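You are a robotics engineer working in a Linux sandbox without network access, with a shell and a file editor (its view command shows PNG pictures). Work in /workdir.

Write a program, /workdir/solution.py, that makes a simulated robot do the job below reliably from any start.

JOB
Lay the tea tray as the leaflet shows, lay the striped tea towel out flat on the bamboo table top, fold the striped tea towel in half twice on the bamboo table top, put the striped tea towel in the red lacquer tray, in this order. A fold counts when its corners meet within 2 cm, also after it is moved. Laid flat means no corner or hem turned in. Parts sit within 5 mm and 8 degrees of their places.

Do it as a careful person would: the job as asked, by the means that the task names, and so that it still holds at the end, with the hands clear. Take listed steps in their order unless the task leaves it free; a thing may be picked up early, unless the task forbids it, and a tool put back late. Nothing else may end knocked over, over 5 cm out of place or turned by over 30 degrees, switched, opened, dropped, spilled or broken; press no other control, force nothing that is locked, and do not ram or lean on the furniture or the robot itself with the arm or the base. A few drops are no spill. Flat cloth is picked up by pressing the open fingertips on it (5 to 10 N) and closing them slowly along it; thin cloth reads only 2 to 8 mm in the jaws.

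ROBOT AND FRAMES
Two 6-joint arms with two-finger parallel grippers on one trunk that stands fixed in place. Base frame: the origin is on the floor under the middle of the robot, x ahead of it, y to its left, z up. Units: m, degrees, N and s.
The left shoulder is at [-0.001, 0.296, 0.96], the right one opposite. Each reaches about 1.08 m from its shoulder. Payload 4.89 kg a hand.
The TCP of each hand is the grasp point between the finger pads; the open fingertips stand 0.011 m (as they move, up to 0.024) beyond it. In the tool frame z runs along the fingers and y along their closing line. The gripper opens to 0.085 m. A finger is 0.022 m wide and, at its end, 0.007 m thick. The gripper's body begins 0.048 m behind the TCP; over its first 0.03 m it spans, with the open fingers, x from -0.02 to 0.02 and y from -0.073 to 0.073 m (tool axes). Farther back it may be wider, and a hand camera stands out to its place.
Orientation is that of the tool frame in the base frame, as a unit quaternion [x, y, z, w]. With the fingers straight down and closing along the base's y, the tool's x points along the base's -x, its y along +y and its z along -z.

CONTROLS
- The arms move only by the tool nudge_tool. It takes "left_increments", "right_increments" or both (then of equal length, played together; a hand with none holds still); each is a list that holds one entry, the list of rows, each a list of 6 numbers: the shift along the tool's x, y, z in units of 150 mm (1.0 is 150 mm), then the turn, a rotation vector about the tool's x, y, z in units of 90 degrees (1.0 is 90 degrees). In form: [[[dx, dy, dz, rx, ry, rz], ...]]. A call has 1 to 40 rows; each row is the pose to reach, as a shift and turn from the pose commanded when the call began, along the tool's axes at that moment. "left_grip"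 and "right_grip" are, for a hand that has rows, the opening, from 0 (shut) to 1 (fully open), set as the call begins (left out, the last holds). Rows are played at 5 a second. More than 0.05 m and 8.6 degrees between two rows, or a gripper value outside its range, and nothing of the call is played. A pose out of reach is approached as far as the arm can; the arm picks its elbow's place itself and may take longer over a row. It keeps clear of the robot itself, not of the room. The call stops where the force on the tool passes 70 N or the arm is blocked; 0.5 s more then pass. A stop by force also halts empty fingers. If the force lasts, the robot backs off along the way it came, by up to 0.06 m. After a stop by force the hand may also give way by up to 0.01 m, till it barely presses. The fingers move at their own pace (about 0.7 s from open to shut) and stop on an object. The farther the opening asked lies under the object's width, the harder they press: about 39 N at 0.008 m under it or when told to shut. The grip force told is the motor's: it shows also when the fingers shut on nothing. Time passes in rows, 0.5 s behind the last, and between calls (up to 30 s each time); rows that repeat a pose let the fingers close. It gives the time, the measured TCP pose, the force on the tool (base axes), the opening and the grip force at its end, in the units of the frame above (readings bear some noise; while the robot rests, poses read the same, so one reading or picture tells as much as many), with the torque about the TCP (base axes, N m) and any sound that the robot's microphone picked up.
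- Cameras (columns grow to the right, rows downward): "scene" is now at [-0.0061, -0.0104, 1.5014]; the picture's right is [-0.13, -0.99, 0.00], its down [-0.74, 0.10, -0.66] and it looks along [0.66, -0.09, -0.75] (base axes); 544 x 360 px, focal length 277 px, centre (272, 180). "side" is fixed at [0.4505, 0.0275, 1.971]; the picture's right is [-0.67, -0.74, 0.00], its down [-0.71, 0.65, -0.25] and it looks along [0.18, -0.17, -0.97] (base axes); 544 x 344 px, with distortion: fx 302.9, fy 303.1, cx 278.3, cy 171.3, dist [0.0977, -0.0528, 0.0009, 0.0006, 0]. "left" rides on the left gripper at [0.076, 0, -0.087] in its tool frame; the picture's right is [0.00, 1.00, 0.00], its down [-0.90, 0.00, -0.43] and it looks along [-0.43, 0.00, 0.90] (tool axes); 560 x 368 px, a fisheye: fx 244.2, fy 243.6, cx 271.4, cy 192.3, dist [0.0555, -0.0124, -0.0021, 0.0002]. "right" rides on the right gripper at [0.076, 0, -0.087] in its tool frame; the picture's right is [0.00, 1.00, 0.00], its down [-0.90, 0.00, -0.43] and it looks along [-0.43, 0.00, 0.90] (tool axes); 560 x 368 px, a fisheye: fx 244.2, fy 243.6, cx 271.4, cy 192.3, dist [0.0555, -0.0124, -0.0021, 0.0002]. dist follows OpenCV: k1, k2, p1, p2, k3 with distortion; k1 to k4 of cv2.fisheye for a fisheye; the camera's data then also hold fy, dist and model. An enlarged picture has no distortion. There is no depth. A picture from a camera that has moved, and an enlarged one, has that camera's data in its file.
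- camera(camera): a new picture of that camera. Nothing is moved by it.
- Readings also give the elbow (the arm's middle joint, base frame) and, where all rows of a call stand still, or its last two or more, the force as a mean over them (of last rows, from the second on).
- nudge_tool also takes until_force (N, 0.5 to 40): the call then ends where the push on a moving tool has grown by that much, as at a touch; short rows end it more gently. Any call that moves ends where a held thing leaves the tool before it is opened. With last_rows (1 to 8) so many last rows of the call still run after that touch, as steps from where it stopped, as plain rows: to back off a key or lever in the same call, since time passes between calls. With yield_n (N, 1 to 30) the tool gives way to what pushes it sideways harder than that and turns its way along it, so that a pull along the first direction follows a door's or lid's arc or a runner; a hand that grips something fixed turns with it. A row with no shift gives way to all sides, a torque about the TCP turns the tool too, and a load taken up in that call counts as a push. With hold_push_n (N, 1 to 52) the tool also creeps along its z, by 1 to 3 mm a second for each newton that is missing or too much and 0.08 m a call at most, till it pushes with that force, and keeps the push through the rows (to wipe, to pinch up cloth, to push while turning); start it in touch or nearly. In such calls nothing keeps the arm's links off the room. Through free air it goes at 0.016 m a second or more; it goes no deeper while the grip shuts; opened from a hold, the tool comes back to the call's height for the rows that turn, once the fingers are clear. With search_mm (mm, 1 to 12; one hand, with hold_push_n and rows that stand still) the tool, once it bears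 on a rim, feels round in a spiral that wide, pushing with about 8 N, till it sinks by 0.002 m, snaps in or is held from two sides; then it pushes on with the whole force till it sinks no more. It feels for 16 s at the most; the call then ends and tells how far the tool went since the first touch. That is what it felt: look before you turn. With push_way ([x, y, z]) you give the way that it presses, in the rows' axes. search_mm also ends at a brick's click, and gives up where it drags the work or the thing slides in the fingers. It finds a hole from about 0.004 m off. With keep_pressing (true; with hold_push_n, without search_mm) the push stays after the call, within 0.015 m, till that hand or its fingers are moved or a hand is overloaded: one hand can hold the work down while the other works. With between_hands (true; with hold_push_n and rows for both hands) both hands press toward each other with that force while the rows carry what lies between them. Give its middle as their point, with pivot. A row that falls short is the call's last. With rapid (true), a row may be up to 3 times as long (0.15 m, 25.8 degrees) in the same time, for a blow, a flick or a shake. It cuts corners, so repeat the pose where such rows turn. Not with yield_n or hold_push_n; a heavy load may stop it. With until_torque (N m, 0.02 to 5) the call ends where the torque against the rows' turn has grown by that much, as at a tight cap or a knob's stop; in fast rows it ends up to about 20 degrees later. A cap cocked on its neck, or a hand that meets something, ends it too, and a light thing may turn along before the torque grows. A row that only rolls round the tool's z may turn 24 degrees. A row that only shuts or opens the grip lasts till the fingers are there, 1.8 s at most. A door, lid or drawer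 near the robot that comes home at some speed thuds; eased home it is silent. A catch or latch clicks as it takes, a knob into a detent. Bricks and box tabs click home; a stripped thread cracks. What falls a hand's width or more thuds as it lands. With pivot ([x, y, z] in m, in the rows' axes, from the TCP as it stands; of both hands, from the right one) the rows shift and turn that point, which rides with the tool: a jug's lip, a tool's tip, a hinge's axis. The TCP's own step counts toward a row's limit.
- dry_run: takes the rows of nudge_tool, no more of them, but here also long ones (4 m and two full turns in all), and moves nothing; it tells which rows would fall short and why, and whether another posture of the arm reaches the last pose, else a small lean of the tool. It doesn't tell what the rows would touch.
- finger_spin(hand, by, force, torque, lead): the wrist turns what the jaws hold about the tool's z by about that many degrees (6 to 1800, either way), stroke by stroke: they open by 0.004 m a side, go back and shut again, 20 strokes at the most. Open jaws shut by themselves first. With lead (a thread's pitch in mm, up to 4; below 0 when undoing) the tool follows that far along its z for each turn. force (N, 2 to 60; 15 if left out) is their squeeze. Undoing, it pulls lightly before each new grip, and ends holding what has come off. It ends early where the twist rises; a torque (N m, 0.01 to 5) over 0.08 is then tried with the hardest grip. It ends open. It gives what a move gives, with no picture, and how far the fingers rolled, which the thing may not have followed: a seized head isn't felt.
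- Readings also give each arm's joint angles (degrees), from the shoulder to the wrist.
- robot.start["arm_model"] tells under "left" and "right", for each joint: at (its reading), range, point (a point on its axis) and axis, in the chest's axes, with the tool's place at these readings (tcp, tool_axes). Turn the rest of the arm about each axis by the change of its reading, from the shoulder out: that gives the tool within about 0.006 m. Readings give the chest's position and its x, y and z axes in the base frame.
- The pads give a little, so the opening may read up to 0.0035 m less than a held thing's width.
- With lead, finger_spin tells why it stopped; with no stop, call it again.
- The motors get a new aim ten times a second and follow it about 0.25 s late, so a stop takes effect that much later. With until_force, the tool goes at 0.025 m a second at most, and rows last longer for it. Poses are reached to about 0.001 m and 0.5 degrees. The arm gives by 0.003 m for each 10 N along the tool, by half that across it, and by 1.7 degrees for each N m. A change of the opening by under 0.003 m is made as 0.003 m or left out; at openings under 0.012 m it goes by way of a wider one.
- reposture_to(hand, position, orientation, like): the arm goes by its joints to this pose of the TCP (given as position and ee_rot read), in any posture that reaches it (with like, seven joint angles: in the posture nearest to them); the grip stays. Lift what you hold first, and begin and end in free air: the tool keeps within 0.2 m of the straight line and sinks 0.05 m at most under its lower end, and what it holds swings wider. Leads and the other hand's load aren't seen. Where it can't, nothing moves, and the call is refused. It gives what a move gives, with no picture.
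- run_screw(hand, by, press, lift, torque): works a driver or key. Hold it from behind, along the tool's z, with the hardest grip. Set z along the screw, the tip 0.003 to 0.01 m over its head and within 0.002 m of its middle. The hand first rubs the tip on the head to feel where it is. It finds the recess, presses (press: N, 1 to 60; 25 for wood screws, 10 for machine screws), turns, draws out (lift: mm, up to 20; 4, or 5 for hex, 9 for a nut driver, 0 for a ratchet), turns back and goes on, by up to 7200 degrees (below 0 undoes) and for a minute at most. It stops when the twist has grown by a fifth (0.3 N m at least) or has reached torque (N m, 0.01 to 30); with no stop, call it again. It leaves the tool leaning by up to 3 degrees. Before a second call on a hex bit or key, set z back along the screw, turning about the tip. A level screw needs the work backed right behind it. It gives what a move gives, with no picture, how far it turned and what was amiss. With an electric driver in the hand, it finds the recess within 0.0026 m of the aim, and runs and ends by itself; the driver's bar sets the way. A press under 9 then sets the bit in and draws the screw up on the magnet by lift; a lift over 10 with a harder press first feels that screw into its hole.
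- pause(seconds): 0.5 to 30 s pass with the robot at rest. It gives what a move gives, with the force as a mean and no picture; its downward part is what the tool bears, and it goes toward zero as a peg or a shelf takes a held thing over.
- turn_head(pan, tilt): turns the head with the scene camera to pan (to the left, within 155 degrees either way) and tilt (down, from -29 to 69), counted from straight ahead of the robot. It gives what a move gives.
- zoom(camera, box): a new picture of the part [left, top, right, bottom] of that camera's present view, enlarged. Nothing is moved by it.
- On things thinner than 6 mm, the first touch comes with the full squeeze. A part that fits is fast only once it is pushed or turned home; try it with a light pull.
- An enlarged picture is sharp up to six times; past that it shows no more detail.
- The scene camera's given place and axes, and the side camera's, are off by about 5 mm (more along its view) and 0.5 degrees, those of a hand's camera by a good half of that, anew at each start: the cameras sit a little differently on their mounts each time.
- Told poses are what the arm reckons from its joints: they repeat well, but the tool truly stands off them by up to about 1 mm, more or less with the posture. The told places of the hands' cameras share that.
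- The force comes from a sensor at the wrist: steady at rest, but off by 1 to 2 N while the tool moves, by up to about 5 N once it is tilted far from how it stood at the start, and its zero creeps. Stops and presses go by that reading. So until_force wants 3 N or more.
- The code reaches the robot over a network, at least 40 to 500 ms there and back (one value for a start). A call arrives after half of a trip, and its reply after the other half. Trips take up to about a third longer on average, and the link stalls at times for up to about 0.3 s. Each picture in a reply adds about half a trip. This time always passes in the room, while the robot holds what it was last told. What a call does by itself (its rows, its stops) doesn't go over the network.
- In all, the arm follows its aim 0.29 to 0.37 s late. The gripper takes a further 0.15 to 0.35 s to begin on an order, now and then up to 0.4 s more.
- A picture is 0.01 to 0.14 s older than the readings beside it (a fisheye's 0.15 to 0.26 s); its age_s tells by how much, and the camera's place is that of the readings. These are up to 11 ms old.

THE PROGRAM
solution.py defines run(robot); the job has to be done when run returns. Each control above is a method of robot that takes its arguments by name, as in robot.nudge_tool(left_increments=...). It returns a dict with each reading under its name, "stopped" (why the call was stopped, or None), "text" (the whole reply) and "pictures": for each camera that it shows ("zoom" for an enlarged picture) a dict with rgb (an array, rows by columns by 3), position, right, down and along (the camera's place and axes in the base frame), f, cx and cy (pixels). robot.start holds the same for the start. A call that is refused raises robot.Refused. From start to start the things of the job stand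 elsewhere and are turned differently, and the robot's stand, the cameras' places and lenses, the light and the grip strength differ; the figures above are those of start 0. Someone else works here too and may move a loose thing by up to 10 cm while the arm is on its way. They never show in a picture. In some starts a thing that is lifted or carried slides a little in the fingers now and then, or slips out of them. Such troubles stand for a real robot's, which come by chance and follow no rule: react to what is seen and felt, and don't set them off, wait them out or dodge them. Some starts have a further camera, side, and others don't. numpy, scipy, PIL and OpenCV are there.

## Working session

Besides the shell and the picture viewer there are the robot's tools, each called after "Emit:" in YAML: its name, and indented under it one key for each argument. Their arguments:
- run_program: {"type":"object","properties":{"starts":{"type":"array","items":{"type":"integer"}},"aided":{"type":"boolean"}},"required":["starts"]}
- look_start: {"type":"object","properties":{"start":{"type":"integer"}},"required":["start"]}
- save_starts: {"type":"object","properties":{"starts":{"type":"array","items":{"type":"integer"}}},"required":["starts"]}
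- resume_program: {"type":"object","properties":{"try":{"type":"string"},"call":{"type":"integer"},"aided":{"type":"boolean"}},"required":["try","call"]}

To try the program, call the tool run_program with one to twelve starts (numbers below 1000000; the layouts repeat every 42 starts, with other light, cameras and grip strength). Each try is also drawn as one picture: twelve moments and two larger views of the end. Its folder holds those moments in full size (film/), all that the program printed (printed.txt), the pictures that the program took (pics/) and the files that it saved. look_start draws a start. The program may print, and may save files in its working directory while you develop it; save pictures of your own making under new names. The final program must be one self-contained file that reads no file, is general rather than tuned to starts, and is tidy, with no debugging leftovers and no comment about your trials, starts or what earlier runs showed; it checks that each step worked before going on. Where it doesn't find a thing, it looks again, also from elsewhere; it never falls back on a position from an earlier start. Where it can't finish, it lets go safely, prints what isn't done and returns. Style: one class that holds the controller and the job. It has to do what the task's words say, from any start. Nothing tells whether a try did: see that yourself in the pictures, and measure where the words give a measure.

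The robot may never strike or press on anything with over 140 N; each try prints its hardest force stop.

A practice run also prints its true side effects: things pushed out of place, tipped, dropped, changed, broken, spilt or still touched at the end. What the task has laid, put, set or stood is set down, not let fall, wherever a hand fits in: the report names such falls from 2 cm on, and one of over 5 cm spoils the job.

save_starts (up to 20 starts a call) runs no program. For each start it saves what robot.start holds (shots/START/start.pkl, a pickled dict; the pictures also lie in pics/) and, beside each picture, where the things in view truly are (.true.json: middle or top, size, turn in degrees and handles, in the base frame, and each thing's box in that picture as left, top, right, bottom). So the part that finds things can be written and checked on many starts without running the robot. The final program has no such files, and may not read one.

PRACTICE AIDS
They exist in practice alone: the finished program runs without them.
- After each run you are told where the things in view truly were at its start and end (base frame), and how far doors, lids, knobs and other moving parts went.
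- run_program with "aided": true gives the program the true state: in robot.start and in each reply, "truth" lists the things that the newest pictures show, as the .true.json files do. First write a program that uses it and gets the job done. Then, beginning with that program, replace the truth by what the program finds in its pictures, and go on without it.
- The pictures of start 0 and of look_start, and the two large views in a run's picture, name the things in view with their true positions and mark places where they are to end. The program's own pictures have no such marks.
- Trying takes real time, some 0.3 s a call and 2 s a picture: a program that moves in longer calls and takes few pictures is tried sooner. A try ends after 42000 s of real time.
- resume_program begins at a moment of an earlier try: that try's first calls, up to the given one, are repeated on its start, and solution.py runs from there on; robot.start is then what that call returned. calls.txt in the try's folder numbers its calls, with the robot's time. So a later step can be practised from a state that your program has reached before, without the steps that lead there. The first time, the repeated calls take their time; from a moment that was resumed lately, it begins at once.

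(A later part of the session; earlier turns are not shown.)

```bash
cd /workdir; cat src/50_tea.py; cat src/00_head.py
```

```text
    # ---------------------------------------------------------------- the workplace

    def off_wall(self, hand, p, opening=OPEN):
        """The pose, moved away from the wall if it lies too near it."""
        for _ in range(3):
            room = self.wall_room(hand, p, opening)
            if room is None or room > WALL_MARGIN / 2:
                break
            p = p + vec(0, WALL_MARGIN - room, 0, 0, 0, 0)
        return p

    def in_reach(self, hand, p):
        """The pose, leaning as little more as the arm's reach requires."""
        outward = unit(p[:2] - self.arm[hand]["point"][0][:2])
        leaning = (p + vec(0, 0, 0, 0, more * outward) for more in sorted(range(-40, 41, 5), key=abs))
        return next((q for q in leaning if self.wall_room(hand, q) is not None), p)

    def route(self, hand, target, height=TRAVEL):
        """A way for an empty hand: up to a safe height, across, and down."""
        ends = [self.in_reach(hand, vec(p[:2], max(p[2], height), p[3:])) for p in (self.at(hand), target)]
        across = [self.off_wall(hand, self.in_reach(hand, p), self.opening(hand)) for p in np.linspace(*ends, 7)[1:-1]]
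        return [ends[0], *across, ends[1], target]

    def travel(self, targets, height=TRAVEL, **how):
        stopped = self.move({h: self.route(h, p, height) for h, p in targets.items()}, hold=1, **how)
        if stopped:
            raise RuntimeError(f"a hand was stopped on its way ({stopped})")

    def find_workplace(self):
        """Finds the table's edges, the leaflet and the tea tray, and how the right camera sits."""
        self.travel({"left": LEFT_REST, "right": pose((0.6, -0.3, 1.1))})
        for attempt, (x, y) in enumerate(((0.6, -0.3), (0.5, -0.3), (0.7, -0.3), (0.55, -0.2), (0.6, -0.35), (0.45, -0.25))):
            self.travel({"right": self.leaned("right", vec(x, y, 1.1))})
            rough = find_table(self.look("right"))
            if None in rough:
                continue
            self.front, self.wall = rough
            pic = self.overview(attempt)
            tray = find_tea_tray(pic)
            fitted = tray is not None and fit_mount([self.view_tray(tray, yaw) for yaw in (-75, 0, 75)], tray)
            if not fitted:
                continue
            pic = remounted(pic, fitted[0])
            edges = find_table(pic)
            if None not in edges and np.abs(np.subtract(edges, rough)).max() < 0.02:
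                (self.mount["right"], self.tray), (self.front, self.wall) = fitted, edges
                self.back = find_leaflet(pic, self.tray[0] + TRAY_HALF[1])
                return
        raise RuntimeError("the table's edges and the tea tray were not found")

    def view_tray(self, tray, yaw):
        spot = on_tray(tray, (0.015, 0), TRAY_TOP)[0]
        self.travel({"right": self.leaned("right", spot + vec(0.03 * towards(yaw), 0.15), yaw)}, grip=OPEN)
        return self.look("right", spot, 0.12)

    def overview(self, attempt=0):
        """A picture of the table's right half, each further attempt from another place."""
        offset = ((0, 0), (-0.04, 0.12), (0.04, -0.05), (0, 0.25))[attempt % 4]
        self.travel({"right": self.leaned("right", vec(vec(self.front + 0.2, self.wall + 0.26) + offset, 1.07))},
                    grip=OPEN)
        return self.look("right")

    def sightings(self, pic):
        return find_parts(pic, vec(self.front, self.back - 0.02, self.wall, self.wall + 0.9))

    def loose_parts(self, pic):
        """The parts that aren't seated, each with its foot on the table, on the tray or in a recess."""
        parts = []
        for kind, foot in self.sightings(pic):
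            sunk = raised(pic, foot, RECESS_FLOOR)
            if norm(on_tray(self.tray, RECESSES, RECESS_FLOOR) - sunk).min() < 0.006:
                foot = sunk
            elif self.over_tea_tray(sunk):
                foot = raised(pic, foot, TRAY_TOP)
            if all(norm((foot - seat)[:2]) > 0.02 for seat in self.seated.values()):
                parts.append((kind, foot))
        return parts

    def over_tea_tray(self, points):
        return (np.abs((points[..., :2] - self.tray[:2]) @ rot(Z, self.tray[2])[:2, :2]) < TRAY_HALF).all(-1)

    def fixtures(self, loose=()):
        """How high the tea tray, the leaflet, the seated parts and some loose ones stand."""
        points = map_points()
        layers = [TRAY_TOP * self.over_tea_tray(points), np.clip(2 * (points[..., 0] - self.back), 0, 0.3)]
        for kind, foot in [*loose, *((PLACES[slot][0], foot) for slot, foot in self.seated.items())]:
            top = foot[2] - TABLE + PARTS[kind]["height"]
            layers.append(top * (norm(points[..., :2] - foot[:2]) < PARTS[kind]["radius"]))
        for middle, radius in teapot_limbs(self.seated[0], self.tray[2]) if 0 in self.seated else []:
            layers.append((middle[2] + radius - TABLE) * (norm(points[..., :2] - middle[:2]) < radius))
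        return TABLE + np.max(layers, axis=0)

    def height_map(self, pic, without):
        """How high things stand on the table, leaving out the part whose foot is given."""
        points = map_points()
        tone, seen = sample(pic, points)
        made = materials(tone)
        teal = grown(made["teal"] & seen & (points[..., 0] > self.front), -1)
        cloth = grown(teal, 6) & ~made["wood"]
        heap = cloth * np.minimum(0.015 + MAP_STEP * ndimage.distance_transform_edt(cloth), 0.08)
        lacquer = 0.02 * grown(grown(made["red"] & seen, -16), 18)
        loose = [part for part in self.loose_parts(pic) if norm(part[1][:2] - without[:2]) > 0.02]
        return np.maximum(self.fixtures(loose), TABLE + np.maximum(heap, lacquer))

    # ---------------------------------------------------------------- the tea tray

    def lay_tea_tray(self):
        """Brings each part to its place, again and again till it is seen to sit there."""
        misses = 0
        for _ in range(30):
            wide = self.overview(misses // 2)
            rough = find_tea_tray(wide, self.sightings(wide), self.tray)
            astray = len(self.seated) == len(PLACES) and self.loose_parts(wide)
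            if misses or astray or rough is None or tray_shift(rough, self.tray) > 0.009:
                self.inspect_tray(self.tray if rough is None else rough)
            slot = min(set(range(len(PLACES))) - set(self.seated), default=None)
            if slot is None:
                return
            misses = 0 if self.set_part(slot, wide, misses) else misses + 1
            if misses > 8:
                break
        raise RuntimeError(f"the {PLACES[slot][0]} could not be set in its place")

    def set_part(self, slot, wide, attempt):
        try:
            found = self.locate(slot, wide, attempt)
            return found and self.transfer(slot, *found) and self.sits(slot)
        except RuntimeError as trouble:
            print(f"Taking the {PLACES[slot][0]} anew: {trouble}.")
            self.put_part_down()
            return False

    def put_part_down(self):
        """Lowers whatever the right hand holds till it stands, and lets go."""
        if self.now["right_gripper_force"] > 5:
            self.go("right", self.shifted("right", -0.2 * Z), speed=0.025, until_force=3.5)
            self.set_grip(["right"], self.opening("right") + GRIP_PLAY, hold=3)

    def inspect_tray(self, rough):
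        """Measures anew where the tea tray stands, and which parts sit in their places on it."""
        pics = [self.view_tray(rough, yaw) for yaw in (-20, 60)]
        marks, recesses = {}, {}
        for pic in pics:
            recesses.update(find_recesses(pic, rough))
            for slot, (kind, recess, _) in enumerate(PLACES):
                foot = measure_part(pic, kind, place_of(rough, slot), 0.008)
                if foot is not None:
                    marks[recess] = foot
        marks = recesses if len(recesses) > 1 else {**marks, **recesses}
        if len(marks) > 1 and tray_shift(fit_tray(rough, marks), self.tray) > (0.001 if marks is recesses else 0.004):
            self.tray = fit_tray(rough, marks)
        self.seated = {}
        for slot in range(len(PLACES)):
            any(self.sits(slot, pic) for pic in pics)

    def place(self, slot):
        return self.seated[0] + LID_SEAT * Z if slot == 1 and 0 in self.seated else place_of(self.tray, slot)

    def locate(self, slot, wide, attempt):
        """A loose part for a place: its foot, its spout's heading if it has one, and the things round it."""
        kind = PLACES[slot][0]
        wanted = sum(k == kind and s not in self.seated for s, (k, _, _) in enumerate(PLACES))
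        loose = [foot for k, foot in self.loose_parts(wide) if k == kind][:wanted + attempt]
        for rough in sorted(loose, key=lambda foot: norm(foot[:2] - self.tray[:2])) + [self.place(slot)]:
            spot = vec(rough[0] + 0.02, max(rough[1], self.wall + 0.12), TRAVEL)
            self.travel({"right": self.leaned("right", spot)}, grip=OPEN)
            near = self.look("right", rough + 0.02 * Z, 0.1)
            foot = measure_part(near, kind, rough, 0.02)
            if foot is not None:
                heights = self.height_map(wide, foot)
                return foot, self.spout_heading(near, foot) if kind == "teapot" else None, heights
        return None

    def spout_heading(self, pic, foot):
        """Where spout and handle look too much alike, a view from their side tells them apart."""
        spout, lead = find_spout([pic], foot)
        if lead < 40:
            yaw = wrap(spout + 90, 180)
            spot = vec(foot[:2] - 0.04 * towards(yaw), TRAVEL)
            self.travel({"right": self.leaned("right", np.maximum(spot, (0, self.wall + 0.13, 0)), yaw)})
            spout, _ = find_spout([pic, self.look("right", foot + 0.03 * Z, 0.1)], foot)
        return spout

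    def sits(self, slot, pic=None):
        """Tells whether a part is seen in its place, and notes it."""
        kind, place = PLACES[slot][0], self.place(slot)
        pic = pic or self.look("right", place + 0.02 * Z, 0.08)
        foot, play = measure_part(pic, kind, place, 0.008), max(PARTS[kind]["play"], 0.0036)
        if foot is None and kind == "teapot":
            lid, play = find_knob(pic, place + LID_SEAT * Z, 0.01), 2 * play
            foot = None if lid is None else lid - LID_SEAT * Z
        if foot is None or norm(foot - place) > play:
            return False
        if kind == "teapot" and abs(wrap(find_spout([pic], foot)[0] - self.tray[2], 180)) > 5.5:
            return False
        self.seated[slot] = foot
        return True

    def plan_transfer(self, kind, foot, spout, heights, place, turn):
        """The poses in which to take and to set down a part; turn None leaves its heading free."""
        opening = PARTS[kind]["grip"][0] + GRIP_PLAY
        yaws = range(-165, 166, 15) if spout is None else [
            wrap(spout + side + off) for side in (0, 180) for off in range(-40, 41, 10)]
        for margin, higher in ((0.010, 0), (0.005, 0), (0.005, 0.012 * (kind != "lid")), (0.0025, 0)):
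            ground, plans = widened(heights, margin), []

            def fits(p):
                hull = p[:3] + hand_hull(opening) @ axes(p).T
                return ((hull[:, 2] > map_height(ground, hull) + 0.001).all()
                        and self.possible("right", p, opening, min(WALL_MARGIN, 2 * margin)))

            for tilt in range(-55, 31, 5):
                takes = [p for p in (hold_pose(kind, foot, yaw, tilt, higher) for yaw in yaws) if fits(p)]
                if turn is None:
                    sets = [p for p in (hold_pose(kind, place, yaw, tilt, higher) for yaw in yaws) if takes and fits(p)]
                    pairs = [(a, b) for a in takes for b in sets]
                else:
                    pairs = [(a, hold_pose(kind, place, wrap(a[3] + turn), tilt, higher)) for a in takes]
                    pairs = [(a, b) for a, b in pairs if fits(b)]
                for a, b in pairs:
                    askew = 0 if spout is None else abs(wrap(a[3] - spout, 180))
                    cost = abs(tilt + 5) + max(tilt, 0) + abs(a[3] - b[3]) / 8 + abs(a[3] - 30) / 15 + askew / 3
                    plans.append((cost, a, b))
            if plans:
                return min(plans, key=lambda plan: plan[0])[1:]
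        return None

    def plan_stopover(self, kind, foot, spout, heights, turn):
        """A free spot away from the wall where a part can be set down and taken anew, with the poses for it."""
        spots = grid((self.front + 0.17, self.wall + 0.35), (0.12, 0.24), 0.015, TABLE).reshape(-1, 3)
        for room in (0.085, 0.07):
            free = spots[map_height(widened(heights, room), spots) < TABLE + 0.002]
            cost = norm(free - foot) + 3 * np.maximum(self.wall + 0.22 - free[:, 1], 0)
            for spot in free[np.argsort(cost)[:6:2]]:
                for share in (1, 0.7, 0.4) if turn else (1,):
                    plan = self.plan_transfer(kind, foot, spout, heights, spot, turn and turn * share)
                    if plan:
                        return spot, plan
        raise RuntimeError(f"the {kind} stands where the hand can't take it")

    def transfer(self, slot, foot, spout, heights):
        """Moves a part toward its place; tells whether it was set down there.
        One that sits badly on the tray may be leaning, so it is first stood on the table."""
        kind, place = PLACES[slot][0], self.place(slot)
        width = PARTS[kind]["grip"][0]
        turn = None if spout is None else wrap(self.tray[2] - spout)
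        goal, plan = place, None if foot[2] > TABLE + 0.01 else self.plan_transfer(kind, foot, spout, heights, place, turn)
        if plan is None:
            goal, plan = self.plan_stopover(kind, foot, spout, heights, turn)
        take, put = plan
        done = (self.take_part(kind, foot, take)
                and self.carry_part(kind, take[:3] - foot, put, goal, heights)
                and self.set_part_down(kind, put))
        self.set_grip(["right"], width + GRIP_PLAY)
        self.go("right", self.shifted("right", 0.03 * Z), self.shifted("right", (0, 0.003, 0.08)), speed=0.1, hold=1)
        return done and goal is place

    def take_part(self, kind, foot, take):
        width = PARTS[kind]["grip"][0]
        self.travel({"right": above(take, 0.055)}, grip=width + GRIP_PLAY)
        exact = measure_part(self.look("right", foot + PARTS[kind]["ring"][1] * Z, 0.05), kind, foot, 0.008)
        if exact is not None:
            take = take + pose(exact - foot)
        elif foot[2] < TABLE + 0.01:
            return False
        self.go("right", above(take, PARTS[kind]["height"] - PARTS[kind]["low"] + 0.005), speed=0.1)
        if self.go("right", take, speed=0.025, until_force=5):
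            return False
        self.set_grip(["right"], width - 0.011, hold=4)
        return self.holds(kind)

    def holds(self, kind):
        return abs(self.opening("right") + 0.0015 - PARTS[kind]["grip"][0]) < 0.006

    def carry_part(self, kind, reach, put, goal, heights):
        """Carries the held part upright to just above its goal, low and round what is in the way."""
        start, width = self.at("right"), PARTS[kind]["grip"][0]
        origin = start[:3] - reach
        under_part, under_hand = widened(heights, PARTS[kind]["radius"] + 0.012), widened(heights, 0.012)
        under_limbs = widened(heights, 0.07) - 0.012 if kind == "teapot" else under_part
        turns = np.linspace(0, put[3] - start[3], 31)
        bends = grid((origin + goal) / 2, 0.12, 0.03, TABLE).reshape(-1, 3)
        bends = np.maximum(bends, (self.front + 0.04, min(origin[1], goal[1]), 0))
        tracks = [np.vstack([np.linspace(origin, b, 16), np.linspace(b, goal, 16)[1:]]) for b in bends]
        track = min(tracks, key=lambda t: norm(np.diff(t[:, :2], axis=0))
                    @ (1 + 100 * (map_height(under_part, t[1:]) - TABLE)))
        path = []
        for spot, turn in zip(track, turns):
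            R = rot(Z, turn)
            p = pose(vec(spot[:2], TABLE) + R @ reach, start[3] + turn, R[:2, :2] @ start[4:])
            p = self.off_wall("right", p, width)
            hull, spot = p[:3] + hand_hull(width) @ axes(p).T, p[:3] - R @ reach
            p[2] += 0.012 + max(map_height(under_part, spot) - TABLE, map_height(under_limbs, spot) - TABLE,
                                (map_height(under_hand, hull) - hull[:, 2]).max())
            path.append(p)
        path = np.array(path)
        along = vec(0, np.cumsum(norm(np.diff(path[:, :2], axis=0))))
        path[:, 2] = (path[:, 2] - np.abs(along - along[:, None])).max(1)
        stopped = self.go("right", vec(start[:2], path[0, 2], start[3:]), *path, above(put, HOVER), speed=0.055, hold=1)
        return not stopped and self.holds(kind)

    def set_part_down(self, kind, put):
        """Lowers the part into its seat; if it has slid in the fingers and won't sink, feels for the deepest spot."""
        aims = [put + pose(vec(side * PARTS[kind]["play"] * towards(put[3]), 0)) for side in (0, 1, -1, 2, -2)]
        heights = []
        for aim in aims:
            heights.append(self.lower_part(aim, rise=0.007 if heights else 0))
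            if not self.holds(kind) or heights[-1] < put[2] + 0.002:
                break
        else:
            self.lower_part(aims[np.argmax(np.array(heights) < min(heights) + 0.0015)], rise=0.007)
        return self.holds(kind)

    def lower_part(self, aim, rise):
        """Lowers the hand at a pose till the part touches; tells how high the hand then is."""
        lifted = self.shifted("right", rise * Z)
        self.go("right", lifted, vec(aim[:2], lifted[2], aim[3:]), speed=0.03, hold=1)
        self.go("right", above(aim, -0.03), speed=0.007, until_force=3.5)
        return self.at("right")[2]
"""Lay the tea tray, then spread the tea towel, fold it twice and put it in the red tray."""
import contextlib

import cv2
import numpy as np
from scipy import ndimage, optimize
from scipy.spatial.transform import Rotation

X, Y, Z = np.eye(3)
HANDS = ("left", "right")
OTHER = {"left": "right", "right": "left"}
SIDE = {"left": 1, "right": -1}
OPEN = 0.085
JOINT_MARGINS = np.array([(3, -3), (3, -3), (18, -5.5), (3, -3), (3, -3), (3, -3)])
TABLE = 0.74
LINK_RADII = np.array([0.07, 0.063, 0.055, 0.05])
WALL_MARGIN = 0.012
# The wrist has to stay ahead of this x or above this z, or it meets the trunk.
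TRUNK = (0.25, 0.865)
SHOULDER_ROOM = 0.35
# A colour channel is overexposed above this value.
GLARE = 245

# The tea set. The tray's axes: x along its length toward the cups, y to the left of that.
TRAY_HALF, TRAY_TOP, RECESS_FLOOR = np.array([0.1125, 0.07]), 0.023, 0.018
RECESSES = np.array([(-0.0565, 0.0), (0.0495, -0.026), (0.018, 0.0335), (0.0805, 0.0335)])
RECESS_RADII = (0.0268, 0.0165, 0.0165, 0.0165)
# ring: radius and height of the edge that a part is measured by; grip: width and height of the place
# where it is held; low: how far down on it the fingers come; play: the room it has in its seat.
PARTS = {
    "teapot": {"radius": 0.033, "height": 0.055, "ring": (0.0204, 0.055), "grip": (0.066, 0.030),
               "low": 0.013, "play": 0.004},
    "lid": {"radius": 0.0245, "height": 0.028, "ring": (0.0248, 0.007), "grip": (0.0146, 0.025),
            "low": 0.015, "play": 0.002},
    "cup": {"radius": 0.025, "height": 0.033, "ring": (0.0252, 0.033), "grip": (0.049, 0.032),
            "low": 0.013, "play": 0.003},
}
# Spout and handle as chains of balls: distance from the pot's axis, height, radius.
SPOUT = np.array([(32, 24, 6.5), (47, 30, 5.2), (56, 50, 3.5)]) / 1000
HANDLE = np.array([(-30, 41, 3.7), (-46, 44, 3.7), (-54, 39, 3.7), (-55, 28, 3.7),
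                   (-50, 21, 3.7), (-33, 18, 3.7)]) / 1000
LID_SEAT = 0.048
# The leaflet's order: each part with its recess and its height over the table.
PLACES = (("teapot", 0, RECESS_FLOOR), ("lid", 0, RECESS_FLOOR + LID_SEAT),
          ("cup", 1, RECESS_FLOOR), ("cup", 2, RECESS_FLOOR), ("cup", 3, RECESS_FLOOR))
MAP_STEP = 0.0025
TRAVEL = TABLE + 0.15
GRIP_PLAY = 0.015
HOVER = 0.016
LEFT_REST = np.array([0.5, 0.25, 1.05, 0, 0, 0])

# The towel: length and width, and the openings that pinch it up and that start a fold.
TOWEL = np.array([0.355, 0.298])
HALVED, QUARTERED = TOWEL / (2, 1), TOWEL / 2
PINCH, CREASE = 0.042, 0.035
# With the elbow bent more than this, fingertips that shut along the table chatter hard against it.
CRAMPED = 145
# The gap that a curl leaves at each corner; the far ones show less of it.
CURLED = np.array([0.0052, 0.0034, 0.0034, 0.0052])
# The far right corner ends on top of the pile; if it seems to jut out more than this, the towel is turned over.
STANDING = 0.007
# What each layer of cloth adds to the jaws' reading, at the least.
LAYER = 0.0008
# How far an end juts over the table's edge; heading and lean of the fingers that take it; their yaw once it is turned.
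JUT, SCOOP, TURNED = 0.025, {"left": (-86, 40), "right": (87, 45)}, {"left": -5, "right": -163}
# The way of a finger under that end: how far inside the corner, how high over the table, how open the jaws are.
SCOOPING = ((-0.008, 0, 1), (-0.008, -0.033, 1), (0.023, -0.033, 1), (0.023, -0.006, 1),
            (0.021, -0.004, 0.7), (0.02, -0.002, 0.42), (0.019, 0.001, 0.2), (0.02, 0.005, 0))
# The way of an end that is turned over: its share of the towel's length, its height, its share of the roll,
# how far each hand gives way to the other and how much more it leans, since a taut or twisted hem throws a pleat.
PAGE = ((0.06, 0.045, 0.1, 0.002, 12), (0.3, 0.1, 0.4, 0.004, 25), (0.5, 0.115, 0.55, 0.005, 27),
        (0.7, 0.09, 0.7, 0.004, 25), (0.95, 0.025, 0.95, 0.003, 5), (1, 0, 1, 0.001, 0))
# The folded towel, drawn by a corner, swings about a point this far behind the fingers.
TRAILING = 0.125
# How far to the right each hand goes while it lays the towel down alone.
STREAK = {"left": 0.15, "right": 0.29}
VIEW_STEP = 0.0015
# After so many seconds the towel isn't begun anew.
PATIENCE = 3600
RED_TRAY, RED_FLOOR, RED_RIM = np.array([0.245, 0.215]), 0.004, 0.018
# The stages of the way along which cloth is laid out, and the fingers' lean at its end.
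LAYING, BRUSH = np.array([0, 0.1, 0.25, 0.45, 0.65, 0.85, 1]), 35
```

```bash
cd /workdir; cat runs/080_start41/printed.txt; head -5 runs/080_start41/calls.txt; wc -l runs/080_start41/calls.txt; ls runs/080_start41/pics | head -50; ls shots | head -60
```

```text
1 2.4 s nudge_tool
2 3.6 s nudge_tool
3 3.7 s camera
4 5.5 s nudge_tool
5 5.6 s camera
270 runs/080_start41/calls.txt
000_left.json
000_left.png
000_right.json
000_right.png
000_scene.json
000_scene.png
000_side.json
000_side.png
003_right.json
003_right.png
006_right.json
006_right.png
008_zoom.json
008_zoom.png
011_zoom.json
011_zoom.png
013_zoom.json
013_zoom.png
016_right.json
016_right.png
018_zoom.json
018_zoom.png
021_zoom.json
021_zoom.png
033_zoom.json
033_zoom.png
035_right.json
035_right.png
038_zoom.json
038_zoom.png
041_zoom.json
041_zoom.png
053_zoom.json
053_zoom.png
056_right.json
056_right.png
058_zoom.json
058_zoom.png
061_zoom.json
061_zoom.png
073_zoom.json
073_zoom.png
075_right.json
075_right.png
078_zoom.json
078_zoom.png
080_zoom.json
080_zoom.png
092_zoom.json
092_zoom.png
0
1
10
100
101
102
103
104
105
106
107
108
109
11
110
111
112
113
114
115
12
126
127
128
129
13
130
131
132
133
134
135
136
137
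138
139
14
140
141
142
143
144
145
146
147
148
149
15
150
151
152
153
154
155
156
157
16
168
169
17
```

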